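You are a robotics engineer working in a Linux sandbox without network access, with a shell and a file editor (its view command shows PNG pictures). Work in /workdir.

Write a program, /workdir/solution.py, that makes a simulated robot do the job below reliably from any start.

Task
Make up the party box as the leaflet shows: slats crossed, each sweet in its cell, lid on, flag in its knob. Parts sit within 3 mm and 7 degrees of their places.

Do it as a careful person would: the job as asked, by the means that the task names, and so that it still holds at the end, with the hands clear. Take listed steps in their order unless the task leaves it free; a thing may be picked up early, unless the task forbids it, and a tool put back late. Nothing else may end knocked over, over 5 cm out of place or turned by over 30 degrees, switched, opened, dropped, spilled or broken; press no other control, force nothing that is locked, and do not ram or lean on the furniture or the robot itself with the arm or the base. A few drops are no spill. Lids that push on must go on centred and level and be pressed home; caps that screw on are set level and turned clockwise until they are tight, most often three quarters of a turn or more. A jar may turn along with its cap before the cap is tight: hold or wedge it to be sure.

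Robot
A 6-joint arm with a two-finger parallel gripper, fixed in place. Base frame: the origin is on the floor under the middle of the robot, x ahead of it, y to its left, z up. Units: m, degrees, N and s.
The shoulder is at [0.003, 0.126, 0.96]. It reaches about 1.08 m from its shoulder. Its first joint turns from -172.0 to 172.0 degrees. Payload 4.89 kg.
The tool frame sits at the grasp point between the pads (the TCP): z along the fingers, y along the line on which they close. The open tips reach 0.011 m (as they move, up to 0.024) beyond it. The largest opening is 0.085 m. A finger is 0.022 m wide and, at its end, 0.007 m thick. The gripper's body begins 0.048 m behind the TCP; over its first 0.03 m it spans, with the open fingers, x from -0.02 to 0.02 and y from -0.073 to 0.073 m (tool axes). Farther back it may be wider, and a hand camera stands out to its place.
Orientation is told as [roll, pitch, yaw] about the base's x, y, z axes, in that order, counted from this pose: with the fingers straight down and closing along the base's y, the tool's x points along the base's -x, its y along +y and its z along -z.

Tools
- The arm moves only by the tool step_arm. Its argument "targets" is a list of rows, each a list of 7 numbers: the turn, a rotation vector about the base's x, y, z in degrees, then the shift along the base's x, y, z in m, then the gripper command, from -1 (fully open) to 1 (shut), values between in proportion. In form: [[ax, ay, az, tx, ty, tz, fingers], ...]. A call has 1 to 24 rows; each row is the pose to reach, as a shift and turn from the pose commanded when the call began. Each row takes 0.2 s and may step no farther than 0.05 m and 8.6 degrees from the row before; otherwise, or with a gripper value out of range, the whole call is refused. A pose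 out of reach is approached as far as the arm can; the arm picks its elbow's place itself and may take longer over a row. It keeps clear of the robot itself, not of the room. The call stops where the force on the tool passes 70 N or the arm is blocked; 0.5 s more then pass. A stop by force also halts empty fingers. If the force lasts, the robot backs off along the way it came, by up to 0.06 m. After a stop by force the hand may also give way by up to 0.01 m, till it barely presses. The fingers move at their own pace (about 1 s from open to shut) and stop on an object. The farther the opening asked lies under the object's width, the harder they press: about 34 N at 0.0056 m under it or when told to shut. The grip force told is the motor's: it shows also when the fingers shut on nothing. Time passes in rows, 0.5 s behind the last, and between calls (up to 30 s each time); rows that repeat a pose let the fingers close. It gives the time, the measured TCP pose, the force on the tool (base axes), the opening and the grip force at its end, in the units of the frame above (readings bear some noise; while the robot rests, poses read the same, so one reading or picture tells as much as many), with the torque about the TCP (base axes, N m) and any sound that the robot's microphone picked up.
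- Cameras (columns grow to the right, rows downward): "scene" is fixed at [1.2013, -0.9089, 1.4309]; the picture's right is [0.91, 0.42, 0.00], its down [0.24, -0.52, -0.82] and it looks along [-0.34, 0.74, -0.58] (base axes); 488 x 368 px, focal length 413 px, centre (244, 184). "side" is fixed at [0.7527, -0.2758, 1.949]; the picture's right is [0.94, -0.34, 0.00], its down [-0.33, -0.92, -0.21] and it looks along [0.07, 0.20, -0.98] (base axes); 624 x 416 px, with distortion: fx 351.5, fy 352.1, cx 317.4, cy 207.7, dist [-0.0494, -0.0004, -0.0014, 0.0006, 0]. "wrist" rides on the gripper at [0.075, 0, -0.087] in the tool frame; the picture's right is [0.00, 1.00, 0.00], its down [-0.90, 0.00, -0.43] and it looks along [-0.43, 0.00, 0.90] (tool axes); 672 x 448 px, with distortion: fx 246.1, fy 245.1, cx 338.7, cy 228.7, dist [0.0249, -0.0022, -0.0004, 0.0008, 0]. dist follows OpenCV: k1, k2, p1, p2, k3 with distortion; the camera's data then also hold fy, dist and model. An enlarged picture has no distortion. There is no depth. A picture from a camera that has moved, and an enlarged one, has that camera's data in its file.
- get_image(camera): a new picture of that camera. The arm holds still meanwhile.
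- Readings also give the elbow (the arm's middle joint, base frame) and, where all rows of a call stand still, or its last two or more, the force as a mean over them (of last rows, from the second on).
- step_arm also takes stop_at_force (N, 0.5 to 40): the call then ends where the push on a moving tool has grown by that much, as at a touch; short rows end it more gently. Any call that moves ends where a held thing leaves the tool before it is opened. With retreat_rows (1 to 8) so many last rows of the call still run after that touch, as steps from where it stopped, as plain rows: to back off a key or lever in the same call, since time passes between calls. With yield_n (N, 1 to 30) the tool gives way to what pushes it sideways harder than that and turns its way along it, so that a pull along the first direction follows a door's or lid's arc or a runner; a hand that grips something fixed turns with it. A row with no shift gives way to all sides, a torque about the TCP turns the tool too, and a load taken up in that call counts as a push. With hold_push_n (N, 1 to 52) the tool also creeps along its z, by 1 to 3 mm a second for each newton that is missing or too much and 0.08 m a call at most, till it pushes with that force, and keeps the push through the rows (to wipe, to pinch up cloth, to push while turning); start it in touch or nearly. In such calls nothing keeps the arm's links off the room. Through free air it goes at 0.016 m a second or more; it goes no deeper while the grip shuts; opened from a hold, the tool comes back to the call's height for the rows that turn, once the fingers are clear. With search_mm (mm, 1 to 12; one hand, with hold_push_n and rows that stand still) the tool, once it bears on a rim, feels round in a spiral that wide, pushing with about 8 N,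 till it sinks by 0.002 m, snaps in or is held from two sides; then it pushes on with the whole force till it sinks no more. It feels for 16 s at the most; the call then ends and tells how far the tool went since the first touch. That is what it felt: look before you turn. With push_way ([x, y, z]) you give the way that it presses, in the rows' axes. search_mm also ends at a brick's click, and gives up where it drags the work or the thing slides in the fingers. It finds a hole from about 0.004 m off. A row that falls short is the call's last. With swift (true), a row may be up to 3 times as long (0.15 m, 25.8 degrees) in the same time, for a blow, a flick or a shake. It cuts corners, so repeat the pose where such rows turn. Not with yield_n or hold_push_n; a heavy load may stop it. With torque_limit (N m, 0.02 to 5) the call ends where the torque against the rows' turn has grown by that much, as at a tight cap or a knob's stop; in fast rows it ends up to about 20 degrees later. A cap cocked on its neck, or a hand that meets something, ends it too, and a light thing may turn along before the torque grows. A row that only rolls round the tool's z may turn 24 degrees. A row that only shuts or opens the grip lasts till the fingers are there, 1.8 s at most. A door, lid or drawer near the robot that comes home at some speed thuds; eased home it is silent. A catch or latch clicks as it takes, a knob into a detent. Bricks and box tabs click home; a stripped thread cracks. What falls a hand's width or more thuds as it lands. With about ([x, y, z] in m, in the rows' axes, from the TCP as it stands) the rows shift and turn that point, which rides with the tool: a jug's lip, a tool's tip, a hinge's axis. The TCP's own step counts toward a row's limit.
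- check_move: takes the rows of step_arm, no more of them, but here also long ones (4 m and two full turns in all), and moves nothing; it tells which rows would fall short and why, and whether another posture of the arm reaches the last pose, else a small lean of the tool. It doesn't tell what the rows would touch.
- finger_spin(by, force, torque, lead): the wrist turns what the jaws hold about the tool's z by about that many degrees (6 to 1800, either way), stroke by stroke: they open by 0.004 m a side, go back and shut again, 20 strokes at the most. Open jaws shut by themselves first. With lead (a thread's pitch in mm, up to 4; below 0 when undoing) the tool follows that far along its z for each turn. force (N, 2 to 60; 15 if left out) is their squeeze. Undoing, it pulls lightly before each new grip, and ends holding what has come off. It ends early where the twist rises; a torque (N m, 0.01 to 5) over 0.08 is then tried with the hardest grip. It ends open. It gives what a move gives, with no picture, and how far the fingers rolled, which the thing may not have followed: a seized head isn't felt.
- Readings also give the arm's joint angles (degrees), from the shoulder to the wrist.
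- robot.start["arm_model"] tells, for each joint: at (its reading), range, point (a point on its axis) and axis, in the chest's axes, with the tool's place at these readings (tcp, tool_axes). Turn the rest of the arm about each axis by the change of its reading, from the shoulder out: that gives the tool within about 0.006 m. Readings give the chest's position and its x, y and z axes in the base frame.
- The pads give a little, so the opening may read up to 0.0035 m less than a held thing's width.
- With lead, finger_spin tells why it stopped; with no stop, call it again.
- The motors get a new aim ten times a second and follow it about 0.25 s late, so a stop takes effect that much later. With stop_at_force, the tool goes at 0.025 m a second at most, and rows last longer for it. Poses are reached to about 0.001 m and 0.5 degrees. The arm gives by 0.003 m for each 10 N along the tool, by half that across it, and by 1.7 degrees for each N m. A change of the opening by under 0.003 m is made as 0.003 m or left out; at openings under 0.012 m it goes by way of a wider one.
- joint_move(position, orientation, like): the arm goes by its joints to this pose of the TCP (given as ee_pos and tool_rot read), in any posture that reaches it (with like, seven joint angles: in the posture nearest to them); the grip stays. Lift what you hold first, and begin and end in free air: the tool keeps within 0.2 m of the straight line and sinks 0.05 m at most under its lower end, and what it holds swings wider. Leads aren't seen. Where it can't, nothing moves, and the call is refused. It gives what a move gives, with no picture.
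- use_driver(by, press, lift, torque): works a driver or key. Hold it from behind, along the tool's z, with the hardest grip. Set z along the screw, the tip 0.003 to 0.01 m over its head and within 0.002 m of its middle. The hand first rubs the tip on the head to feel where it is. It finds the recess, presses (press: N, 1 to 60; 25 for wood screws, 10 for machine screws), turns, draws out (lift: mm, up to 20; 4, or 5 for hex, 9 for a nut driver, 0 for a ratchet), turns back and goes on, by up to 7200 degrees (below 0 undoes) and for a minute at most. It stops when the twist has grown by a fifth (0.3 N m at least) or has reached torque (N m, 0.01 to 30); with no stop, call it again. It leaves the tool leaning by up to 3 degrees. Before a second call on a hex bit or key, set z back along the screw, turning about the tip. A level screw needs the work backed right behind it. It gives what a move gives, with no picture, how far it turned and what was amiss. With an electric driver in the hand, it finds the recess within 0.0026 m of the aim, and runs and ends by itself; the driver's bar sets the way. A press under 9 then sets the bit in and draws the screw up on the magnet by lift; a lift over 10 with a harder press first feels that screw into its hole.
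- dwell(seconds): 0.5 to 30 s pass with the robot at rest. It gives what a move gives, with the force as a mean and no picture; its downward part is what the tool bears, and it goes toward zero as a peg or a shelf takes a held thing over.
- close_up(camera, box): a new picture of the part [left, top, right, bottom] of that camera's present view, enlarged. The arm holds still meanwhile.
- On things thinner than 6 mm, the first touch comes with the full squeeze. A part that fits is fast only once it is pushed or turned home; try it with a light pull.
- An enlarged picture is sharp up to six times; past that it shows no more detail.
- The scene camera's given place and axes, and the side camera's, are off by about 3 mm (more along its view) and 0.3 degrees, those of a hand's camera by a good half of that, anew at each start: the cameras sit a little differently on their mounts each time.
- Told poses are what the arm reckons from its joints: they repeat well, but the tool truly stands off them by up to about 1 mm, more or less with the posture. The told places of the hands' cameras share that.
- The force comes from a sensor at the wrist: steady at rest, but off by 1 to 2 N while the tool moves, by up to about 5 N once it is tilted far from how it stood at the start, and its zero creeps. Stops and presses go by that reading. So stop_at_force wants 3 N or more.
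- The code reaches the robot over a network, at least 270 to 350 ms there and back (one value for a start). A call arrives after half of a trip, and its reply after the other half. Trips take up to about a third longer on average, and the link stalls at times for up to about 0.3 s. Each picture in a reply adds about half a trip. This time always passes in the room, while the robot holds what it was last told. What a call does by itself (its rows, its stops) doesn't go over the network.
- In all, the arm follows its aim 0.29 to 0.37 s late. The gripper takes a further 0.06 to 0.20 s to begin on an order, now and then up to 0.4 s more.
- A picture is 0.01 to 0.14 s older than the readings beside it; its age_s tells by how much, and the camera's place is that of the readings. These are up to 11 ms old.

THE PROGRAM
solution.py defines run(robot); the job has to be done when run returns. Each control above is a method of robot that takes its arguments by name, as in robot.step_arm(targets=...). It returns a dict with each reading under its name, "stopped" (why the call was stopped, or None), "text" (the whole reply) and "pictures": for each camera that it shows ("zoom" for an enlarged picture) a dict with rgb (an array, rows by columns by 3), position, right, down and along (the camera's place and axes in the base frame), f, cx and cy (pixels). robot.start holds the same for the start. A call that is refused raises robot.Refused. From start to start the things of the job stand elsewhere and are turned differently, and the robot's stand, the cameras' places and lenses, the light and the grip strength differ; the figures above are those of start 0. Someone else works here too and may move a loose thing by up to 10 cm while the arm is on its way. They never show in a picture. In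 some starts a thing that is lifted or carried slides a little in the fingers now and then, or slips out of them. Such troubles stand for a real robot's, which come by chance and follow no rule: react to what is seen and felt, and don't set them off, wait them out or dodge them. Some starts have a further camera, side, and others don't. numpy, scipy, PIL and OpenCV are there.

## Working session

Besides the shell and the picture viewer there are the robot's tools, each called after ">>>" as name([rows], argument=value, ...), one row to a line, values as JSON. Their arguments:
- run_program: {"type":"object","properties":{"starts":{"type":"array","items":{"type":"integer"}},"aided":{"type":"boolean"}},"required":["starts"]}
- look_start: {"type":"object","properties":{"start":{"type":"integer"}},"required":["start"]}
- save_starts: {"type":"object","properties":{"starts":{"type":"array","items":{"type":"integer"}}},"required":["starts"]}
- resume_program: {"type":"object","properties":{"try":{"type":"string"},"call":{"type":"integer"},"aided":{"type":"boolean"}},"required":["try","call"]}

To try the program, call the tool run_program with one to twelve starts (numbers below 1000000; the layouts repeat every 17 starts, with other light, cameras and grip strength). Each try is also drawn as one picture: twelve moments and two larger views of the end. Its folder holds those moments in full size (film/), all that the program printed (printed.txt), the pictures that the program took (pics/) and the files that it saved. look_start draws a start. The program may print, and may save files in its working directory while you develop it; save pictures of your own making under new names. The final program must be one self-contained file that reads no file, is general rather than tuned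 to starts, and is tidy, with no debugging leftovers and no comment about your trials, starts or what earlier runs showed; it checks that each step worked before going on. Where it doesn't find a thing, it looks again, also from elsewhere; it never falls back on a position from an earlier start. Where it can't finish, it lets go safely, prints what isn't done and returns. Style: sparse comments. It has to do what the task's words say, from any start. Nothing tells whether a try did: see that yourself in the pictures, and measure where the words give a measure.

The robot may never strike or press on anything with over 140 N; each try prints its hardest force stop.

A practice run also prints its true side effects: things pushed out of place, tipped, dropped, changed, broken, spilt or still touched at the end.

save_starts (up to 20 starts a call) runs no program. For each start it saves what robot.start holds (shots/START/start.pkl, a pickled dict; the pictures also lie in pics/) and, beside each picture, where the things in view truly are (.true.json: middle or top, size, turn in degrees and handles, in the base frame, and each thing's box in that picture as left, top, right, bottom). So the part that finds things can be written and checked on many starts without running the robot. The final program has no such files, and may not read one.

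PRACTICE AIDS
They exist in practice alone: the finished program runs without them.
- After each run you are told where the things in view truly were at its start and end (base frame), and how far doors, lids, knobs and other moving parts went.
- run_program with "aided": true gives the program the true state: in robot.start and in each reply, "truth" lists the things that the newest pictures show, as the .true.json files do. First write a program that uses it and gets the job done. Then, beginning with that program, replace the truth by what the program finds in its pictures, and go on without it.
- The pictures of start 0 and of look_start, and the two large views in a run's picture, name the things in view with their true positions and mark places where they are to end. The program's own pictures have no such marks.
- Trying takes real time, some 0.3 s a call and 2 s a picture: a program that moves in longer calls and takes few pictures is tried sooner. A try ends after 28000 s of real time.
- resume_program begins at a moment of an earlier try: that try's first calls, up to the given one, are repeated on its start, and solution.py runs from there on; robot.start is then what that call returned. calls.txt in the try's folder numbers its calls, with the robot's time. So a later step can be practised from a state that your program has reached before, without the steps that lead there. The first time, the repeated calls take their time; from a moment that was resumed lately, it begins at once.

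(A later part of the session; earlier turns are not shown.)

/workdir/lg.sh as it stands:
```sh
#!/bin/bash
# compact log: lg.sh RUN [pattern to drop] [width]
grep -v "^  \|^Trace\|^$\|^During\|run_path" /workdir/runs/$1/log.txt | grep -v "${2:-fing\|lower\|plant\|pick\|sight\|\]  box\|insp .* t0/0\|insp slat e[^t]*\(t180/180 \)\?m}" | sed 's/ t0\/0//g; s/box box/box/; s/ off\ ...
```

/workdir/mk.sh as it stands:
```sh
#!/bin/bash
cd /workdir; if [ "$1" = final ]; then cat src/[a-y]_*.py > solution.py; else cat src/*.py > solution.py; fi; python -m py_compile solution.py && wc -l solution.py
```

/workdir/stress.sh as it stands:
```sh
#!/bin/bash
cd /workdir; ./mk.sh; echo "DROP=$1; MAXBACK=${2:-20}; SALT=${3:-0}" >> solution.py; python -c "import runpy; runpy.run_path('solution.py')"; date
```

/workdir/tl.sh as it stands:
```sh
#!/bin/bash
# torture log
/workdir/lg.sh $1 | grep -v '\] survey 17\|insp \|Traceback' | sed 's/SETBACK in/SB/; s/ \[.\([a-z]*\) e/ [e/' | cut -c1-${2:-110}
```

```bash
cd /workdir; ./tl.sh 047_start7 | head -70
```

```text
[718] == flag [ 0.86  -0.413  0.767] T87 -> 14 [ 0.878 -0.13   0.807] yaw 108,-91 tilt -39,48 c7.2
[745] INJECT drop flag [ 0.81  -0.417  0.852]
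[772] == flag [ 0.78  -0.424  0.755] T90 -> 14 [ 0.879 -0.132  0.807] yaw -114,-1 tilt -10,80 c13.4
[791] ROUND 1 ok: backs 1 t 118
[798] INJECT drop flag [ 0.902 -0.084  0.852]
[820] == flag [ 0.928 -0.24   0.806] T90 -> 14 [ 0.879 -0.131  0.807] yaw -36,-181 tilt 60,-30 c17.2
[841] ROUND 2 ok: backs 1 t 118
[848] INJECT drop flag [ 0.75  -0.443  0.852]
[875] == flag [ 0.772 -0.444  0.755] T90 -> 14 [ 0.879 -0.132  0.807] yaw 73,-0 tilt -40,50 c11.7
[894] ROUND 3 ok: backs 1 t 121
[901] INJECT drop flag [ 0.91  -0.213  0.851]
[928] == drag flag e-0.4,0.9,0.9 y-0.4 t119/118 m0.86
[933] SB drag the flag had to be drawn clear [e-0.4,0.9,0.9 y-0.4 t119/118 m0.86']
[959] == flag [ 0.855 -0.239  0.755] T90 -> None [ 0.724 -0.41   0.755] yaw -44,-84 c12.7
[975] == flag [ 0.725 -0.409  0.755] T90 -> 14 [ 0.879 -0.132  0.807] yaw -85,-0 tilt -10,80 c13.1
[994] ROUND 4 ok: backs 2 t 245
[1001] INJECT drop flag [ 0.797 -0.073  0.852]
[1028] == flag [ 0.666 -0.288  0.754] T90 -> 14 [ 0.879 -0.133  0.807] yaw 67,-0 tilt -40,50 c11.8
[1047] ROUND 5 ok: backs 1 t 118
[1054] INJECT drop flag [ 0.703 -0.345  0.851]
[1085] == leaflet [ 0.524 -0.618  0.741] T0 -> None [ 0.557 -0.131  0.741] yaw -89,-90 c0.4
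[1103] == flag [ 0.685 -0.35   0.755] T90 -> None [ 0.724 -0.41   0.755] yaw 89,89 c11.9
[1123] == leaflet [ 0.554 -0.132  0.741] T0 -> None [ 0.527 -0.621  0.741] yaw -90,-90 c0.2
[1141] == flag [ 0.724 -0.411  0.755] T90 -> 14 [ 0.879 -0.132  0.807] yaw -91,-1 tilt -20,70 c13.9
[1160] ROUND 6 ok: backs 1 t 269
[1167] INJECT drop flag [ 0.758 -0.459  0.852]
[1194] == flag [ 0.731 -0.455  0.755] T90 -> None [ 0.764 -0.45   0.755] yaw -116,-96 tilt 30,30 c14.7
[1210] == flag [ 0.764 -0.448  0.755] T90 -> 14 [ 0.879 -0.132  0.807] yaw -96,-1 tilt -10,80 c15.2
[1229] ROUND 7 ok: backs 1 t 157
[1229] END [0, 1, 2, 3, 4, 5, 6, 7, 8, 9, 10, 11, 12, 13, 14] t 3132.1 cpu 81
```

```bash
cd /workdir; ./mk.sh
```

```text
1818 solution.py
```

>>> run_program(starts=[38,43,45,48,49,50], aided=true)

```text
start 38: the program ran to its end; ended at 1014 s after 417 calls; force stops 0; side effects: none; picture: runs/048_start38/film.png
truly, at the start (base frame, m): divider slat middle [0.76, 0.065, 0.764], turned -180.0 degrees; divider slat middle [0.76, 0.105, 0.764], turned -180.0 degrees; divider slat middle [0.76, 0.145, 0.764], turned -180.0 degrees; divider slat middle [0.76, 0.185, 0.764], turned -180.0 degrees; chocolate sweet middle [0.904, -0.051, 0.769], turned 4.0 degrees; chocolate sweet middle [0.825, 0.017, 0.769], turned 73.0 degrees; chocolate sweet middle [0.694, -0.102, 0.769], turned 165.0 degrees; chocolate sweet middle [0.947, -0.371, 0.769], turned -158.0 degrees; coconut sweet middle [0.926, 0.007, 0.769], turned -105.0 degrees; coconut sweet middle [0.75, -0.075, 0.769], turned 90.0 degrees; peanut fudge middle [0.82, -0.075, 0.768], turned 90.0 degrees; peanut fudge middle [0.645, 0.006, 0.768], turned -2.0 degrees; strawberry sweet middle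 [0.75, -0.005, 0.769], turned 90.0 degrees; window lid middle [0.862, -0.553, 0.785], turned -112.0 degrees; little flag middle [0.71, -0.392, 0.794], turned 90.0 degrees; yellow t-shirt middle [0.512, 0.146, 0.772], its own corners (two of the hem, then the upper outer ends) [[0.591, 0.15, 0.741], [0.519, 0.142, 0.741], [0.463, 0.244, 0.741], [0.567, 0.069, 0.741]], the middle of its top edge [0.428, 0.169, 0.745], 20% lying open
truly, at the end (base frame, m): divider slat middle [0.856, -0.227, 0.77], turned -90.0 degrees; divider slat middle [0.798, -0.227, 0.77], turned -90.0 degrees; divider slat middle [0.827, -0.255, 0.77], turned 180.0 degrees; divider slat middle [0.827, -0.199, 0.77], turned 180.0 degrees; chocolate sweet middle [0.771, -0.171, 0.775], turned 5.0 degrees; chocolate sweet middle [0.883, -0.171, 0.775], turned 115.0 degrees; chocolate sweet middle [0.771, -0.283, 0.775], turned -172.0 degrees; chocolate sweet middle [0.883, -0.283, 0.775], turned -141.0 degrees; coconut sweet middle [0.883, -0.227, 0.775], turned 168.0 degrees; coconut sweet middle [0.771, -0.227, 0.775], turned 94.0 degrees; peanut fudge middle [0.827, -0.283, 0.774], turned 79.0 degrees; peanut fudge middle [0.827, -0.171, 0.774], turned -48.0 degrees; strawberry sweet middle [0.828, -0.226, 0.775], turned 85.0 degrees; window lid middle [0.827, -0.227, 0.791], turned -90.0 degrees; little flag middle [0.827, -0.229, 0.849], turned 90.0 degrees; sweets box middle [0.827, -0.227, 0.768], turned 90.0 degrees
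The party box is made up.

start 43: the program ran to its end; ended at 1141 s after 460 calls; force stops 0; side effects: none; picture: runs/048_start43/film.png
truly, at the start (base frame, m): divider slat middle [0.81, 0.165, 0.764], turned 180.0 degrees; divider slat middle [0.81, 0.205, 0.764], turned 180.0 degrees; divider slat middle [0.81, 0.245, 0.764], turned 180.0 degrees; divider slat middle [0.81, 0.285, 0.764], turned 180.0 degrees; chocolate sweet middle [0.973, 0.029, 0.769], turned -58.0 degrees; chocolate sweet middle [0.87, 0.095, 0.769], turned 90.0 degrees; chocolate sweet middle [0.732, -0.01, 0.769], turned -39.0 degrees; chocolate sweet middle [1.034, -0.091, 0.757], turned -115.0 degrees; coconut sweet middle [1.029, 0.1, 0.757], turned 96.0 degrees; coconut sweet middle [0.8, 0.025, 0.769], turned 90.0 degrees; peanut fudge middle [0.872, 0.01, 0.768], turned -109.0 degrees; peanut fudge middle [0.716, 0.11, 0.768], turned 44.0 degrees; strawberry sweet middle [0.8, 0.095, 0.769], turned 90.0 degrees; window lid middle [0.831, -0.47, 0.785], turned 90.0 degrees; little flag middle [0.76, -0.293, 0.794], turned 90.0 degrees; yellow t-shirt middle [0.562, 0.246, 0.772], its own corners (two of the hem, then the upper outer ends) [[0.641, 0.25, 0.741], [0.569, 0.242, 0.741], [0.513, 0.344, 0.741], [0.617, 0.169, 0.741]], the middle of its top edge [0.478, 0.269, 0.745], 20% lying open
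truly, at the end (base frame, m): divider slat middle [0.905, -0.129, 0.77], turned -90.0 degrees; divider slat middle [0.847, -0.13, 0.77], turned 90.0 degrees; divider slat middle [0.876, -0.102, 0.77], turned -180.0 degrees; divider slat middle [0.877, -0.157, 0.77], turned -180.0 degrees; chocolate sweet middle [0.82, -0.074, 0.775], turned -55.0 degrees; chocolate sweet middle [0.932, -0.185, 0.775], turned 69.0 degrees; chocolate sweet middle [0.933, -0.073, 0.775], turned -24.0 degrees; chocolate sweet middle [0.82, -0.186, 0.775], turned 169.0 degrees; coconut sweet middle [0.934, -0.13, 0.775], turned -48.0 degrees; coconut sweet middle [0.82, -0.13, 0.775], turned 89.0 degrees; peanut fudge middle [0.877, -0.186, 0.774], turned -123.0 degrees; peanut fudge middle [0.876, -0.074, 0.774], turned 93.0 degrees; strawberry sweet middle [0.877, -0.13, 0.775], turned 64.0 degrees; window lid middle [0.877, -0.129, 0.791], turned 90.0 degrees; little flag middle [0.877, -0.13, 0.849], turned 91.0 degrees; sweets box middle [0.876, -0.13, 0.768], turned 90.0 degrees
The party box is made up.

start 45: the program ran to its end; ended at 1137 s after 484 calls; force stops 0; side effects: none; picture: runs/048_start45/film.png
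truly, at the start (base frame, m): divider slat middle [0.86, 0.165, 0.764], turned 180.0 degrees; divider slat middle [0.86, 0.205, 0.764], turned 180.0 degrees; divider slat middle [0.86, 0.245, 0.764], turned 180.0 degrees; divider slat middle [0.86, 0.285, 0.764], turned 180.0 degrees; chocolate sweet middle [1.049, 0.079, 0.769], turned -154.0 degrees; chocolate sweet middle [0.92, 0.12, 0.769], turned 167.0 degrees; chocolate sweet middle [0.764, 0.028, 0.769], turned 117.0 degrees; chocolate sweet middle [0.959, -0.286, 0.769], turned -136.0 degrees; coconut sweet middle [1.086, -0.081, 0.757], turned 126.0 degrees; coconut sweet middle [0.85, 0.025, 0.769], turned 90.0 degrees; peanut fudge middle [0.92, 0.025, 0.768], turned 90.0 degrees; peanut fudge middle [0.772, -0.049, 0.768], turned 110.0 degrees; strawberry sweet middle [0.787, 0.121, 0.769], turned -163.0 degrees; window lid middle [0.874, -0.489, 0.785], turned 125.0 degrees; little flag middle [0.81, -0.293, 0.794], turned 90.0 degrees; sweets leaflet middle [0.61, -0.13, 0.873], turned 90.0 degrees
truly, at the end (base frame, m): divider slat middle [0.898, -0.13, 0.77], turned -90.0 degrees; divider slat middle [0.955, -0.13, 0.77], turned -90.0 degrees; divider slat middle [0.927, -0.158, 0.77], turned 180.0 degrees; divider slat middle [0.927, -0.101, 0.77], turned 180.0 degrees; chocolate sweet middle [0.982, -0.186, 0.775], turned -141.0 degrees; chocolate sweet middle [0.871, -0.187, 0.775], turned -170.0 degrees; chocolate sweet middle [0.871, -0.075, 0.775], turned 111.0 degrees; chocolate sweet middle [0.984, -0.074, 0.775], turned -98.0 degrees; coconut sweet middle [0.982, -0.13, 0.775], turned 104.0 degrees; coconut sweet middle [0.871, -0.13, 0.775], turned 129.0 degrees; peanut fudge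 middle [0.928, -0.186, 0.774], turned 78.0 degrees; peanut fudge middle [0.928, -0.074, 0.774], turned 147.0 degrees; strawberry sweet middle [0.928, -0.131, 0.775], turned -152.0 degrees; window lid middle [0.929, -0.129, 0.791], turned 90.0 degrees; little flag middle [0.929, -0.13, 0.849], turned 90.0 degrees; sweets leaflet middle [0.608, -0.129, 0.873], turned 89.0 degrees
The party box is made up.

start 48: the program ran to its end; ended at 1131 s after 468 calls; force stops 0; side effects: none; picture: runs/048_start48/film.png
truly, at the start (base frame, m): divider slat middle [0.81, 0.115, 0.764], turned -180.0 degrees; divider slat middle [0.81, 0.155, 0.764], turned -180.0 degrees; divider slat middle [0.81, 0.195, 0.764], turned -180.0 degrees; divider slat middle [0.81, 0.235, 0.764], turned -180.0 degrees; chocolate sweet middle [0.964, 0.028, 0.769], turned 69.0 degrees; chocolate sweet middle [0.794, -0.023, 0.769], turned 30.0 degrees; chocolate sweet middle [0.695, -0.073, 0.769], turned -160.0 degrees; chocolate sweet middle [0.852, -0.359, 0.769], turned 56.0 degrees; coconut sweet middle [1.035, 0.069, 0.757], turned -19.0 degrees; coconut sweet middle [0.763, 0.286, 0.757], turned -13.0 degrees; peanut fudge middle [0.87, -0.025, 0.768], turned 90.0 degrees; peanut fudge middle [0.782, 0.054, 0.768], turned -147.0 degrees; strawberry sweet middle [0.86, 0.279, 0.757], turned -29.0 degrees; window lid middle [0.845, -0.545, 0.785], turned 126.0 degrees; little flag middle [0.76, -0.342, 0.794], turned 90.0 degrees; yellow t-shirt middle [0.562, 0.196, 0.772], its own corners (two of the hem, then the upper outer ends) [[0.641, 0.2, 0.741], [0.569, 0.192, 0.741], [0.513, 0.294, 0.741], [0.617, 0.119, 0.741]], the middle of its top edge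 [0.478, 0.219, 0.745], 20% lying open
truly, at the end (base frame, m): divider slat middle [0.849, -0.179, 0.77], turned -90.0 degrees; divider slat middle [0.906, -0.179, 0.77], turned -90.0 degrees; divider slat middle [0.877, -0.207, 0.77], turned 180.0 degrees; divider slat middle [0.877, -0.15, 0.77], turned 180.0 degrees; chocolate sweet middle [0.821, -0.234, 0.775], turned 102.0 degrees; chocolate sweet middle [0.934, -0.123, 0.775], turned 34.0 degrees; chocolate sweet middle [0.821, -0.122, 0.775], turned 171.0 degrees; chocolate sweet middle [0.933, -0.235, 0.775], turned 39.0 degrees; coconut sweet middle [0.821, -0.178, 0.775], turned 65.0 degrees; coconut sweet middle [0.933, -0.179, 0.775], turned -102.0 degrees; peanut fudge middle [0.877, -0.235, 0.774], turned 51.0 degrees; peanut fudge middle [0.877, -0.123, 0.774], turned -147.0 degrees; strawberry sweet middle [0.877, -0.178, 0.775], turned -31.0 degrees; window lid middle [0.878, -0.178, 0.791], turned 90.0 degrees; little flag middle [0.878, -0.179, 0.849], turned 90.0 degrees; sweets box middle [0.877, -0.179, 0.768], turned 90.0 degrees
The party box is made up.

start 49: the program ran to its end; ended at 1233 s after 512 calls; force stops 0; side effects: none; picture: runs/048_start49/film.png
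truly, at the start (base frame, m): divider slat middle [0.76, 0.015, 0.764], turned -180.0 degrees; divider slat middle [0.76, 0.055, 0.764], turned -180.0 degrees; divider slat middle [0.76, 0.095, 0.764], turned -180.0 degrees; divider slat middle [0.76, 0.135, 0.764], turned -180.0 degrees; chocolate sweet middle [0.835, -0.44, 0.769], turned -155.0 degrees; chocolate sweet middle [0.694, 0.186, 0.757], turned -92.0 degrees; chocolate sweet middle [0.729, -0.092, 0.769], turned -166.0 degrees; chocolate sweet middle [0.93, -0.503, 0.769], turned 1.0 degrees; coconut sweet middle [0.944, -0.064, 0.769], turned -62.0 degrees; coconut sweet middle [0.676, -0.201, 0.769], turned 106.0 degrees; peanut fudge middle [0.832, -0.098, 0.768], turned -153.0 degrees; peanut fudge middle [0.733, -0.025, 0.768], turned -9.0 degrees; strawberry sweet middle [0.796, 0.186, 0.757], turned 60.0 degrees; window lid middle [0.753, -0.635, 0.785], turned 153.0 degrees; little flag middle [0.71, -0.442, 0.794], turned 90.0 degrees; yellow t-shirt middle [0.512, 0.096, 0.772], its own corners (two of the hem, then the upper outer ends) [[0.591, 0.1, 0.741], [0.519, 0.092, 0.741], [0.463, 0.194, 0.741], [0.567, 0.019, 0.741]], the middle of its top edge [0.428, 0.119, 0.745], 20% lying open
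truly, at the end (base frame, m): divider slat middle [0.797, -0.281, 0.77], turned -90.0 degrees; divider slat middle [0.853, -0.281, 0.77], turned 90.0 degrees; divider slat middle [0.825, -0.252, 0.77], turned 180.0 degrees; divider slat middle [0.825, -0.309, 0.77], turned 180.0 degrees; chocolate sweet middle [0.881, -0.338, 0.775], turned -166.0 degrees; chocolate sweet middle [0.768, -0.336, 0.775], turned -80.0 degrees; chocolate sweet middle [0.882, -0.224, 0.775], turned 179.0 degrees; chocolate sweet middle [0.77, -0.224, 0.775], turned 10.0 degrees; coconut sweet middle [0.88, -0.281, 0.775], turned -79.0 degrees; coconut sweet middle [0.769, -0.281, 0.775], turned 62.0 degrees; peanut fudge middle [0.825, -0.336, 0.774], turned -146.0 degrees; peanut fudge middle [0.826, -0.223, 0.774], turned 3.0 degrees; strawberry sweet middle [0.825, -0.281, 0.775], turned 39.0 degrees; window lid middle [0.827, -0.28, 0.791], turned 180.0 degrees; little flag middle [0.826, -0.279, 0.849], turned 90.0 degrees; sweets leaflet middle [0.511, -0.278, 0.873], turned 90.0 degrees
The party box is made up.

start 50: the program ran to its end; ended at 1074 s after 440 calls; force stops 0; side effects: none; picture: runs/048_start50/film.png
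truly, at the start (base frame, m): divider slat middle [0.81, 0.065, 0.764], turned -180.0 degrees; divider slat middle [0.81, 0.105, 0.764], turned -180.0 degrees; divider slat middle [0.81, 0.145, 0.764], turned -180.0 degrees; divider slat middle [0.81, 0.185, 0.764], turned -180.0 degrees; chocolate sweet middle [1.018, -0.097, 0.757], turned 152.0 degrees; chocolate sweet middle [0.728, 0.237, 0.757], turned 89.0 degrees; chocolate sweet middle [0.723, -0.128, 0.769], turned -41.0 degrees; chocolate sweet middle [0.956, -0.506, 0.769], turned 48.0 degrees; coconut sweet middle [1.032, -0.171, 0.757], turned 129.0 degrees; coconut sweet middle [0.813, -0.07, 0.769], turned -26.0 degrees; peanut fudge middle [0.742, 0.027, 0.768], turned -12.0 degrees; peanut fudge middle [0.787, 0.245, 0.756], turned -89.0 degrees; strawberry sweet middle [0.819, -0.007, 0.769], turned -57.0 degrees; window lid middle [0.757, -0.584, 0.785], turned -123.0 degrees; little flag middle [0.76, -0.392, 0.794], turned 90.0 degrees; yellow t-shirt middle [0.562, 0.146, 0.772], its own corners (two of the hem, then the upper outer ends) [[0.641, 0.15, 0.741], [0.569, 0.142, 0.741], [0.513, 0.244, 0.741], [0.617, 0.069, 0.741]], the middle of its top edge [0.478, 0.169, 0.745], 20% lying open
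truly, at the end (base frame, m): divider slat middle [0.848, -0.23, 0.77], turned -91.0 degrees; divider slat middle [0.905, -0.23, 0.77], turned 89.0 degrees; divider slat middle [0.877, -0.201, 0.77], turned 179.0 degrees; divider slat middle [0.877, -0.259, 0.77], turned 179.0 degrees; chocolate sweet middle [0.934, -0.287, 0.775], turned 144.0 degrees; chocolate sweet middle [0.821, -0.285, 0.775], turned 113.0 degrees; chocolate sweet middle [0.822, -0.174, 0.775], turned -34.0 degrees; chocolate sweet middle [0.935, -0.175, 0.775], turned 72.0 degrees; coconut sweet middle [0.822, -0.23, 0.775], turned 134.0 degrees; coconut sweet middle [0.934, -0.23, 0.775], turned -66.0 degrees; peanut fudge middle [0.877, -0.286, 0.774], turned -12.0 degrees; peanut fudge middle [0.878, -0.175, 0.774], turned -79.0 degrees; strawberry sweet middle [0.877, -0.23, 0.775], turned -69.0 degrees; window lid middle [0.878, -0.229, 0.791], turned -91.0 degrees; little flag middle [0.878, -0.23, 0.849], turned 90.0 degrees; sweets leaflet middle [0.558, -0.23, 0.873], turned 90.0 degrees
The party box is made up.
```

```bash
cd /workdir; for s in 38 43 45 48 49 50; do echo "--- $s"; grep "SETBACK\|STOP\|FORCE\|== drag\|== straighten\|== centre\|END" runs/048_start$s/log.txt | cut -c1-130; grep "off14" runs/048_start$s/log.txt | tail -1 | sed 's/.*flag e/flag e/' ; done; ls runs/048_start50; cat runs/048_start50/printed.txt
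```

```text
--- 38
[299] SETBACK in grip the fudge has moved ['fudge e-29.2,41.4,0.3 t0/0 m0.66']
[417] END [0, 1, 2, 3, 4, 5, 6, 7, 8, 9, 10, 11, 12, 13, 14] t 1013.6 cpu 124
flag e-0.2,-0.2,-0.4 y0.2 t2/1 m0.89 off14:0.5,0.0,0.2 TRUE 0.0,-2.0,0.0
--- 43
[126] SETBACK in inspect the chocolate is not where it was ['choco e-83.1,-25.5,-0.1 t0/0 m0.00']
[444] == straighten T4.9
[460] END [0, 1, 2, 3, 4, 5, 6, 7, 8, 9, 10, 11, 12, 13, 14] t 1141.2 cpu 137
flag e-0.3,-0.8,0.3 y0.6 t2/2 m0.89 off14:0.2,-0.4,0.2 TRUE 1.0,0.0,0.0
--- 45
[406] == straighten T5.2
[421] == straighten T4.9
[436] == straighten T5.3
[451] == straighten T5.4
[484] END [0, 1, 2, 3, 4, 5, 6, 7, 8, 9, 10, 11, 12, 13, 14] t 1137.0 cpu 91
flag e0.5,1.0,1.5 y-0.1 t1/1 m0.87 off14:-0.1,-0.4,-0.0 TRUE 2.0,0.0,0.0
--- 48
[109] STOP stopped in row 6: the held thing left the tool; the commande
[109] SETBACK in lift it slipped out of the fingers []
[189] STOP stopped in row 7: the held thing left the tool; the commande
[189] SETBACK in travel it slipped out of the fingers []
[452] == straighten T4.9
[468] END [0, 1, 2, 3, 4, 5, 6, 7, 8, 9, 10, 11, 12, 13, 14] t 1130.7 cpu 115
flag e0.0,-0.4,0.3 y-0.1 t2/2 m0.88 off14:-0.6,-0.2,-0.1 TRUE 1.0,0.0,0.0
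--- 49
[170] == centre chocolate
[298] == centre coconut
[358] == centre fudge
[398] == centre chocolate
[402] STOP stopped in row 1: the held thing left the tool; the commande
[409] == centre chocolate
[462] == straighten T5.5
[477] == straighten T4.7
[512] END [0, 1, 2, 3, 4, 5, 6, 7, 8, 9, 10, 11, 12, 13, 14] t 1233.3 cpu 101
flag e0.3,0.4,-0.0 y-0.5 t2/1 m0.88 off14:-0.6,-0.0,0.1 TRUE 1.0,2.0,0.0
--- 50
[192] == centre chocolate
[192] == centre chocolate
[407] == straighten T5.2
[440] END [0, 1, 2, 3, 4, 5, 6, 7, 8, 9, 10, 11, 12, 13, 14] t 1073.6 cpu 92
flag e-0.1,-0.2,0.1 y-0.5 t2/2 m0.90 off14:-0.6,-0.3,-0.1 TRUE 1.0,0.0,0.0
calls.txt
film
film.png
log.txt
pics
printed.txt
recs.pkl
solution.py
The party box is made up.
```

View /workdir/runs/048_start49/film.png

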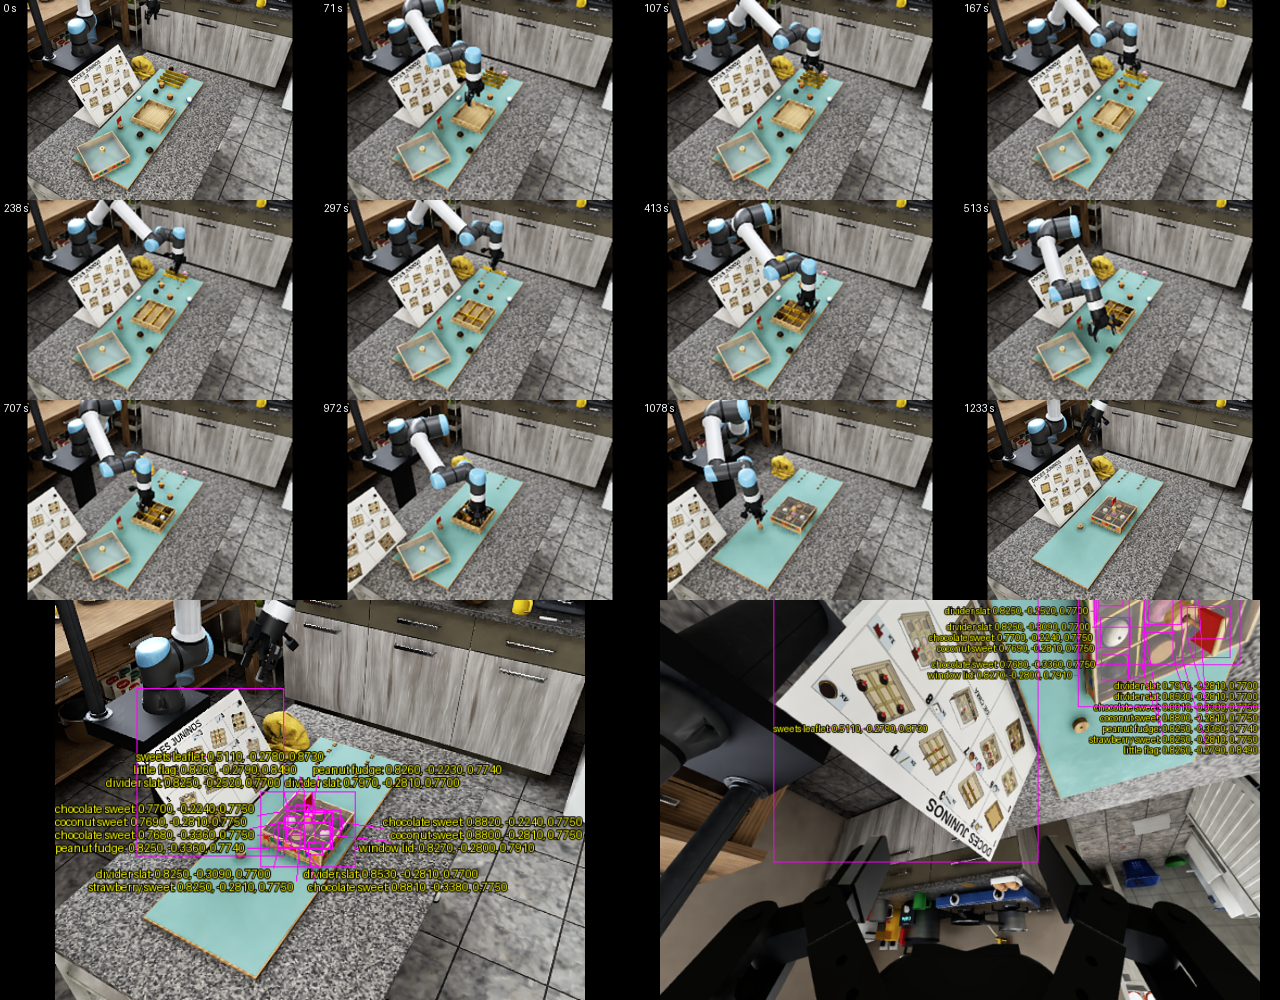

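```bash
cd /workdir; ./stress.sh "dict(slat=.25,sweet=.15,lid=.5,flag=.3)" 24 1
```

```text
1818 solution.py
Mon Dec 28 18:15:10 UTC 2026
```

>>> run_program(starts=[46,47,35,36,39,40], aided=true)

```text
start 46: the program ran to its end; ended at 1574 s after 603 calls; force stops 0; side effects: none; picture: runs/049_start46/film.png
truly, at the start (base frame, m): divider slat middle [0.86, 0.165, 0.764], turned 180.0 degrees; divider slat middle [0.86, 0.205, 0.764], turned 180.0 degrees; divider slat middle [0.86, 0.245, 0.764], turned 180.0 degrees; divider slat middle [0.86, 0.285, 0.764], turned 180.0 degrees; chocolate sweet middle [1.072, -0.046, 0.757], turned 99.0 degrees; chocolate sweet middle [0.908, 0.125, 0.769], turned 101.0 degrees; chocolate sweet middle [0.78, -0.045, 0.769], turned 29.0 degrees; chocolate sweet middle [1.002, -0.422, 0.769], turned -40.0 degrees; coconut sweet middle [1.094, 0.044, 0.757], turned 166.0 degrees; coconut sweet middle [0.864, 0.024, 0.769], turned 125.0 degrees; peanut fudge middle [0.92, 0.025, 0.768], turned 90.0 degrees; peanut fudge middle [0.748, 0.102, 0.768], turned -143.0 degrees; strawberry sweet middle [0.85, 0.095, 0.769], turned 90.0 degrees; window lid middle [0.85, -0.45, 0.785], turned 90.0 degrees; little flag middle [0.81, -0.293, 0.794], turned 90.0 degrees; yellow t-shirt middle [0.612, 0.246, 0.772], its own corners (two of the hem, then the upper outer ends) [[0.691, 0.25, 0.741], [0.619, 0.242, 0.741], [0.563, 0.344, 0.741], [0.667, 0.169, 0.741]], the middle of its top edge [0.528, 0.269, 0.745], 20% lying open
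truly, at the end (base frame, m): divider slat middle [0.899, -0.131, 0.77], turned 90.0 degrees; divider slat middle [0.956, -0.131, 0.77], turned -90.0 degrees; divider slat middle [0.928, -0.159, 0.77], turned -180.0 degrees; divider slat middle [0.928, -0.102, 0.77], turned -180.0 degrees; chocolate sweet middle [0.986, -0.074, 0.775], turned 113.0 degrees; chocolate sweet middle [0.872, -0.187, 0.775], turned 96.0 degrees; chocolate sweet middle [0.872, -0.075, 0.775], turned 63.0 degrees; chocolate sweet middle [0.984, -0.187, 0.775], turned -33.0 degrees; coconut sweet middle [0.984, -0.131, 0.775], turned -131.0 degrees; coconut sweet middle [0.872, -0.131, 0.775], turned 162.0 degrees; peanut fudge middle [0.928, -0.187, 0.774], turned 57.0 degrees; peanut fudge middle [0.927, -0.074, 0.774], turned -125.0 degrees; strawberry sweet middle [0.928, -0.131, 0.775], turned 95.0 degrees; window lid middle [0.929, -0.131, 0.791], turned 90.0 degrees; little flag middle [0.928, -0.132, 0.849], turned 91.0 degrees; sweets leaflet middle [0.608, -0.13, 0.873], turned 90.0 degrees
The party box is made up.

start 47: the program ran to its end; ended at 3392 s after 1066 calls; force stops 0; side effects: none; picture: runs/049_start47/film.png
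truly, at the start (base frame, m): divider slat middle [0.86, 0.215, 0.764], turned -180.0 degrees; divider slat middle [0.86, 0.255, 0.764], turned -180.0 degrees; divider slat middle [0.86, 0.295, 0.764], turned -180.0 degrees; divider slat middle [0.86, 0.335, 0.764], turned -180.0 degrees; chocolate sweet middle [1.047, 0.089, 0.769], turned 86.0 degrees; chocolate sweet middle [0.92, 0.145, 0.769], turned 90.0 degrees; chocolate sweet middle [0.786, -0.001, 0.769], turned 46.0 degrees; chocolate sweet middle [1.094, -0.216, 0.756], turned -89.0 degrees; coconut sweet middle [0.981, 0.082, 0.769], turned -89.0 degrees; coconut sweet middle [0.784, 0.087, 0.769], turned -79.0 degrees; peanut fudge middle [0.899, 0.058, 0.768], turned 2.0 degrees; peanut fudge middle [0.749, 0.171, 0.768], turned -94.0 degrees; strawberry sweet middle [0.788, 0.396, 0.757], turned -29.0 degrees; window lid middle [0.878, -0.418, 0.785], turned -78.0 degrees; little flag middle [0.81, -0.242, 0.794], turned 90.0 degrees; sweets leaflet middle [0.606, -0.092, 0.873], turned 90.0 degrees
truly, at the end (base frame, m): divider slat middle [0.956, -0.083, 0.77], turned -91.0 degrees; divider slat middle [0.899, -0.082, 0.77], turned -91.0 degrees; divider slat middle [0.927, -0.112, 0.77], turned 179.0 degrees; divider slat middle [0.928, -0.054, 0.77], turned 179.0 degrees; chocolate sweet middle [0.985, -0.073, 0.774], turned -17.0 degrees; chocolate sweet middle [0.872, -0.026, 0.775], turned 51.0 degrees; chocolate sweet middle [0.871, -0.138, 0.775], turned 33.0 degrees; chocolate sweet middle [1.094, -0.216, 0.756], turned -89.0 degrees; coconut sweet middle [0.981, 0.082, 0.769], turned -89.0 degrees; coconut sweet middle [0.784, 0.087, 0.769], turned -79.0 degrees; peanut fudge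 middle [0.899, 0.058, 0.768], turned 2.0 degrees; peanut fudge middle [0.749, 0.171, 0.768], turned -94.0 degrees; strawberry sweet middle [0.788, 0.396, 0.757], turned -29.0 degrees; window lid middle [0.878, -0.418, 0.785], turned -78.0 degrees; little flag middle [0.81, -0.244, 0.794], turned 90.0 degrees; sweets box middle [0.927, -0.083, 0.768], turned 89.0 degrees

start 35: the program ran to its end; ended at 2235 s after 810 calls; force stops 0; side effects: none; picture: runs/049_start35/film.png
truly, at the start (base frame, m): divider slat middle [0.76, 0.115, 0.764], turned 180.0 degrees; divider slat middle [0.76, 0.155, 0.764], turned 180.0 degrees; divider slat middle [0.76, 0.195, 0.764], turned 180.0 degrees; divider slat middle [0.76, 0.235, 0.764], turned 180.0 degrees; chocolate sweet middle [0.981, 0.054, 0.757], turned -83.0 degrees; chocolate sweet middle [0.747, 0.308, 0.757], turned 112.0 degrees; chocolate sweet middle [0.682, -0.086, 0.769], turned 12.0 degrees; chocolate sweet middle [0.815, -0.327, 0.769], turned -124.0 degrees; coconut sweet middle [0.975, -0.101, 0.757], turned 178.0 degrees; coconut sweet middle [0.766, 0.028, 0.769], turned 95.0 degrees; peanut fudge middle [0.83, -0.032, 0.768], turned 71.0 degrees; peanut fudge middle [0.68, 0.045, 0.768], turned 90.0 degrees; strawberry sweet middle [0.661, -0.02, 0.769], turned -3.0 degrees; window lid middle [0.797, -0.508, 0.785], turned 29.0 degrees; little flag middle [0.71, -0.343, 0.794], turned 90.0 degrees; sweets leaflet middle [0.51, -0.18, 0.873], turned 90.0 degrees
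truly, at the end (base frame, m): divider slat middle [0.854, -0.178, 0.77], turned -90.0 degrees; divider slat middle [0.797, -0.178, 0.77], turned -90.0 degrees; divider slat middle [0.825, -0.206, 0.77], turned 180.0 degrees; divider slat middle [0.825, -0.15, 0.77], turned 180.0 degrees; chocolate sweet middle [0.881, -0.234, 0.775], turned 11.0 degrees; chocolate sweet middle [0.88, -0.122, 0.775], turned 112.0 degrees; chocolate sweet middle [0.768, -0.234, 0.775], turned -15.0 degrees; chocolate sweet middle [0.769, -0.122, 0.775], turned -144.0 degrees; coconut sweet middle [0.769, -0.178, 0.775], turned -169.0 degrees; coconut sweet middle [0.881, -0.178, 0.775], turned 57.0 degrees; peanut fudge middle [0.824, -0.234, 0.774], turned 61.0 degrees; peanut fudge middle [0.825, -0.122, 0.774], turned 120.0 degrees; strawberry sweet middle [0.825, -0.177, 0.775], turned 10.0 degrees; window lid middle [0.826, -0.178, 0.791], turned 0.0 degrees; little flag middle [0.826, -0.176, 0.849], turned 90.0 degrees; sweets leaflet middle [0.51, -0.18, 0.873], turned 90.0 degrees
The party box is made up.

start 36: the program ran to its end; ended at 3620 s after 1002 calls; force stops 0; side effects: none; picture: runs/049_start36/film.png
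truly, at the start (base frame, m): divider slat middle [0.81, 0.065, 0.764], turned 180.0 degrees; divider slat middle [0.81, 0.105, 0.764], turned 180.0 degrees; divider slat middle [0.81, 0.145, 0.764], turned 180.0 degrees; divider slat middle [0.81, 0.185, 0.764], turned 180.0 degrees; chocolate sweet middle [0.917, -0.379, 0.769], turned -96.0 degrees; chocolate sweet middle [0.88, -0.088, 0.769], turned -117.0 degrees; chocolate sweet middle [0.693, -0.058, 0.769], turned 76.0 degrees; chocolate sweet middle [1.046, -0.149, 0.757], turned 69.0 degrees; coconut sweet middle [0.91, -0.015, 0.769], turned 142.0 degrees; coconut sweet middle [0.813, -0.077, 0.769], turned 8.0 degrees; peanut fudge middle [0.798, 0.0, 0.768], turned -163.0 degrees; peanut fudge middle [0.71, 0.006, 0.768], turned 166.0 degrees; strawberry sweet middle [0.719, -0.127, 0.769], turned -93.0 degrees; window lid middle [0.825, -0.584, 0.785], turned 162.0 degrees; little flag middle [0.76, -0.393, 0.794], turned 90.0 degrees; sweets leaflet middle [0.56, -0.23, 0.873], turned 90.0 degrees
truly, at the end (base frame, m): divider slat middle [0.876, -0.202, 0.77], turned 180.0 degrees; divider slat middle [0.904, -0.23, 0.77], turned -90.0 degrees; divider slat middle [0.847, -0.23, 0.77], turned -90.0 degrees; divider slat middle [0.749, 0.23, 0.741], turned 178.0 degrees; chocolate sweet middle [0.917, -0.379, 0.769], turned -96.0 degrees; chocolate sweet middle [0.88, -0.088, 0.769], turned -117.0 degrees; chocolate sweet middle [0.693, -0.058, 0.769], turned 76.0 degrees; chocolate sweet middle [1.046, -0.149, 0.757], turned 69.0 degrees; coconut sweet middle [0.91, -0.015, 0.769], turned 143.0 degrees; coconut sweet middle [0.813, -0.077, 0.769], turned 8.0 degrees; peanut fudge middle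 [0.798, -0.003, 0.768], turned -163.0 degrees; peanut fudge middle [0.71, 0.006, 0.768], turned 166.0 degrees; strawberry sweet middle [0.719, -0.127, 0.769], turned -93.0 degrees; window lid middle [0.825, -0.584, 0.785], turned 162.0 degrees; little flag middle [0.76, -0.394, 0.794], turned 90.0 degrees; yellow t-shirt middle [0.562, 0.146, 0.772], its own corners (two of the hem, then the upper outer ends) [[0.641, 0.15, 0.741], [0.569, 0.142, 0.741], [0.513, 0.244, 0.741], [0.617, 0.069, 0.741]], the middle of its top edge [0.478, 0.169, 0.745], 20% lying open

start 39: the program ran to its end; ended at 1982 s after 710 calls; force stops 0; side effects: none; picture: runs/049_start39/film.png
truly, at the start (base frame, m): divider slat middle [0.71, 0.065, 0.764], turned -180.0 degrees; divider slat middle [0.71, 0.105, 0.764], turned -180.0 degrees; divider slat middle [0.71, 0.145, 0.764], turned -180.0 degrees; divider slat middle [0.71, 0.185, 0.764], turned -180.0 degrees; chocolate sweet middle [0.918, -0.014, 0.757], turned -20.0 degrees; chocolate sweet middle [0.761, -0.055, 0.769], turned -62.0 degrees; chocolate sweet middle [0.678, -0.055, 0.769], turned 1.0 degrees; chocolate sweet middle [0.944, -0.27, 0.756], turned -58.0 degrees; coconut sweet middle [0.936, -0.152, 0.756], turned -147.0 degrees; coconut sweet middle [0.625, -0.154, 0.769], turned 164.0 degrees; peanut fudge middle [0.72, 0.006, 0.768], turned 2.0 degrees; peanut fudge middle [0.642, 0.026, 0.768], turned -92.0 degrees; strawberry sweet middle [0.705, 0.259, 0.757], turned -139.0 degrees; window lid middle [0.738, -0.585, 0.785], turned 2.0 degrees; little flag middle [0.66, -0.392, 0.794], turned 90.0 degrees; sweets leaflet middle [0.456, -0.213, 0.873], turned 90.0 degrees
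truly, at the end (base frame, m): divider slat middle [0.75, -0.229, 0.77], turned -90.0 degrees; divider slat middle [0.806, -0.229, 0.77], turned -90.0 degrees; divider slat middle [0.778, -0.258, 0.77], turned -180.0 degrees; divider slat middle [0.778, -0.201, 0.77], turned -180.0 degrees; chocolate sweet middle [0.722, -0.285, 0.775], turned -32.0 degrees; chocolate sweet middle [0.834, -0.285, 0.775], turned -75.0 degrees; chocolate sweet middle [0.721, -0.173, 0.775], turned 39.0 degrees; chocolate sweet middle [0.834, -0.172, 0.775], turned -58.0 degrees; coconut sweet middle [0.723, -0.229, 0.775], turned 16.0 degrees; coconut sweet middle [0.835, -0.229, 0.775], turned 158.0 degrees; peanut fudge middle [0.778, -0.173, 0.774], turned -10.0 degrees; peanut fudge middle [0.778, -0.285, 0.774], turned -171.0 degrees; strawberry sweet middle [0.778, -0.229, 0.775], turned -128.0 degrees; window lid middle [0.779, -0.23, 0.791], turned 0.0 degrees; little flag middle [0.779, -0.232, 0.849], turned 91.0 degrees; sweets box middle [0.778, -0.229, 0.768], turned 90.0 degrees
The party box is made up.

start 40: the program ran to its end; ended at 1617 s after 630 calls; force stops 0; side effects: none; picture: runs/049_start40/film.png
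truly, at the start (base frame, m): divider slat middle [0.81, 0.115, 0.764], turned -180.0 degrees; divider slat middle [0.81, 0.155, 0.764], turned -180.0 degrees; divider slat middle [0.81, 0.195, 0.764], turned -180.0 degrees; divider slat middle [0.81, 0.235, 0.764], turned -180.0 degrees; chocolate sweet middle [1.041, 0.067, 0.756], turned 98.0 degrees; chocolate sweet middle [0.775, 0.311, 0.757], turned -11.0 degrees; chocolate sweet middle [0.693, -0.076, 0.769], turned 161.0 degrees; chocolate sweet middle [0.966, -0.414, 0.769], turned -125.0 degrees; coconut sweet middle [1.029, -0.037, 0.757], turned -105.0 degrees; coconut sweet middle [0.814, -0.013, 0.769], turned 14.0 degrees; peanut fudge middle [0.877, -0.045, 0.768], turned -12.0 degrees; peanut fudge middle [0.745, -0.011, 0.768], turned 122.0 degrees; strawberry sweet middle [0.84, 0.316, 0.757], turned -49.0 degrees; window lid middle [0.822, -0.507, 0.785], turned 173.0 degrees; little flag middle [0.76, -0.342, 0.794], turned 90.0 degrees; sweets leaflet middle [0.56, -0.18, 0.873], turned 90.0 degrees
truly, at the end (base frame, m): divider slat middle [0.846, -0.18, 0.77], turned 90.0 degrees; divider slat middle [0.903, -0.18, 0.77], turned -90.0 degrees; divider slat middle [0.875, -0.152, 0.77], turned -180.0 degrees; divider slat middle [0.875, -0.209, 0.77], turned -180.0 degrees; chocolate sweet middle [0.932, -0.124, 0.775], turned -130.0 degrees; chocolate sweet middle [0.923, -0.238, 0.775], turned -47.0 degrees; chocolate sweet middle [0.819, -0.123, 0.775], turned -168.0 degrees; chocolate sweet middle [0.82, -0.236, 0.775], turned -137.0 degrees; coconut sweet middle [0.819, -0.181, 0.775], turned 151.0 degrees; coconut sweet middle [0.935, -0.173, 0.775], turned -130.0 degrees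; peanut fudge middle [0.875, -0.237, 0.774], turned -3.0 degrees; peanut fudge middle [0.875, -0.124, 0.774], turned 122.0 degrees; strawberry sweet middle [0.875, -0.181, 0.775], turned -55.0 degrees; window lid middle [0.875, -0.18, 0.791], turned -180.0 degrees; little flag middle [0.874, -0.181, 0.849], turned 91.0 degrees; sweets leaflet middle [0.555, -0.185, 0.873], turned 90.0 degrees
The party box is made up.
```

```bash
cd /workdir; ./lg.sh 049_start40 | tail -22 | cut -c1-150; echo; echo 47; ./tl.sh 049_start47 130 | sed -n '14,50p'
```

```text
[342] == coconut [0.803 0.102 0.769] T112 -> None [0.802 0.061 0.773] yaw 81,80 tilt 36,-64 c9.6
[357] == coconut [0.801 0.063 0.769] T0 -> 9 [ 0.819 -0.18   0.798] yaw 5,0 c1.2
[364] INJECT drop coconut [ 0.819 -0.18   0.836]
[381] survey 17 leaf 0.42 | flag 0.69 T8 | choc 0.72 | coco 0.54 | coco 0.53 | fudg 0.59 | fudg 0.55
[386] == centre coconut
[389] STOP stopped in row 1: the held thing left the tool; the commande
[400] == strawberry [0.84  0.316 0.758] T0 -> 10 [ 0.875 -0.18   0.797] yaw -85,-90 c0.9
[408]  lift 0.0364 1.0
[426] == fudge [ 0.745 -0.011  0.77 ] T0 -> 11 [ 0.875 -0.124  0.797] yaw -90,-90 c0.7
[450] == fudge [ 0.877 -0.045  0.77 ] T0 -> 12 [ 0.875 -0.236  0.797] yaw -100,-90 c0.8
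[478] == lid [ 0.822 -0.507  0.752] T0 -> 13 [ 0.875 -0.18   0.758] yaw -172,-165 tilt -8,-8 c-2.5
[485] INJECT drop lid [ 0.853 -0.308  0.926]
[503] survey 16 slat 0.72 | coco 0.48 | coco 0.46 | leaf 0.59
[519] survey 16 slat 0.72 | coco 0.48 | coco 0.46
[524] == lid [ 0.853 -0.295  0.789] T3 -> 13 [ 0.874 -0.18   0.758] yaw 126,135 tilt 3,0 c-3.3
[550] SETBACK in carry_out the lid does not go in []
[567] survey 17 slat 0.72 | coco 0.48 | coco 0.46 | leaf 0.46
[572] == lid [ 0.859 -0.291  0.777] T7 -> 13 [ 0.874 -0.18   0.758] yaw 71,60 tilt 7,0 c-3.2
[594]  insp flag e0.2,-0.0,0.8 y0.2 t6/6 m0.90 
[594] == flag [ 0.761 -0.34   0.753] T6 -> 14 [ 0.875 -0.179  0.807] yaw 94,90 tilt 3,0 c0.5
[616] == leaflet [ 0.521 -0.667  0.741] T0 -> None [ 0.554 -0.182  0.741] yaw -88,-90 c0.8
[630] END [0, 1, 2, 3, 4, 5, 6, 7, 8, 9, 10, 11, 12, 13, 14] t 1616.9 cpu 237

47
[282] == chocolate [1.027 0.043 0.769] T0 -> 5 [ 0.983 -0.139  0.802] yaw 50,-1 tilt 20,20 c5.7
[289] INJECT drop chocolate [ 0.986 -0.104  0.837]
[310] == centre chocolate
[320] == centre chocolate
[331] == centre chocolate
[342] == centre chocolate
[353] == drag choco e-0.3,-0.4,0.8 t106/108 m0.68
[358] SB drag the chocolate had to be drawn clear [e-0.3,-0.4,0.8 t106/108 m0.68']
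[378] == centre chocolate
[387] == centre chocolate
[397] == centre chocolate
[408] == centre chocolate
[419] == drag choco e-0.2,-0.5,1.7 t104/108 m0.64
[424] SB drag the chocolate had to be drawn clear [e-0.2,-0.5,1.7 t104/108 m0.64']
[444] == centre chocolate
[454] == centre chocolate
[464] == centre chocolate
[464] == centre chocolate
[464] == drag choco e0.1,-1.3,-0.1 t108/108 m0.65
[470] SB drag the chocolate had to be drawn clear [e0.1,-1.3,-0.1 t108/108 m0.65']
[491] == centre chocolate
[491] == centre chocolate
[491] == centre chocolate
[491] == centre chocolate
[491] == drag choco e-0.4,-0.8,1.2 t105/108 m0.54
[497] SB drag the chocolate had to be drawn clear [e-0.4,-0.8,1.2 t105/108 m0.54']
[518] == centre chocolate
[518] == centre chocolate
[518] == centre chocolate
[518] == centre chocolate
[518] == drag choco e1.0,-2.2,0.2 t123/108 m0.52
[523] SB drag the chocolate had to be drawn clear [e1.0,-2.2,0.2 t123/108 m0.52']
[544] == centre chocolate
[544] == centre chocolate
[544] == centre chocolate
[544] == centre chocolate
[544] == drag choco e-1.5,-0.7,0.9 t108/108 m0.53
```

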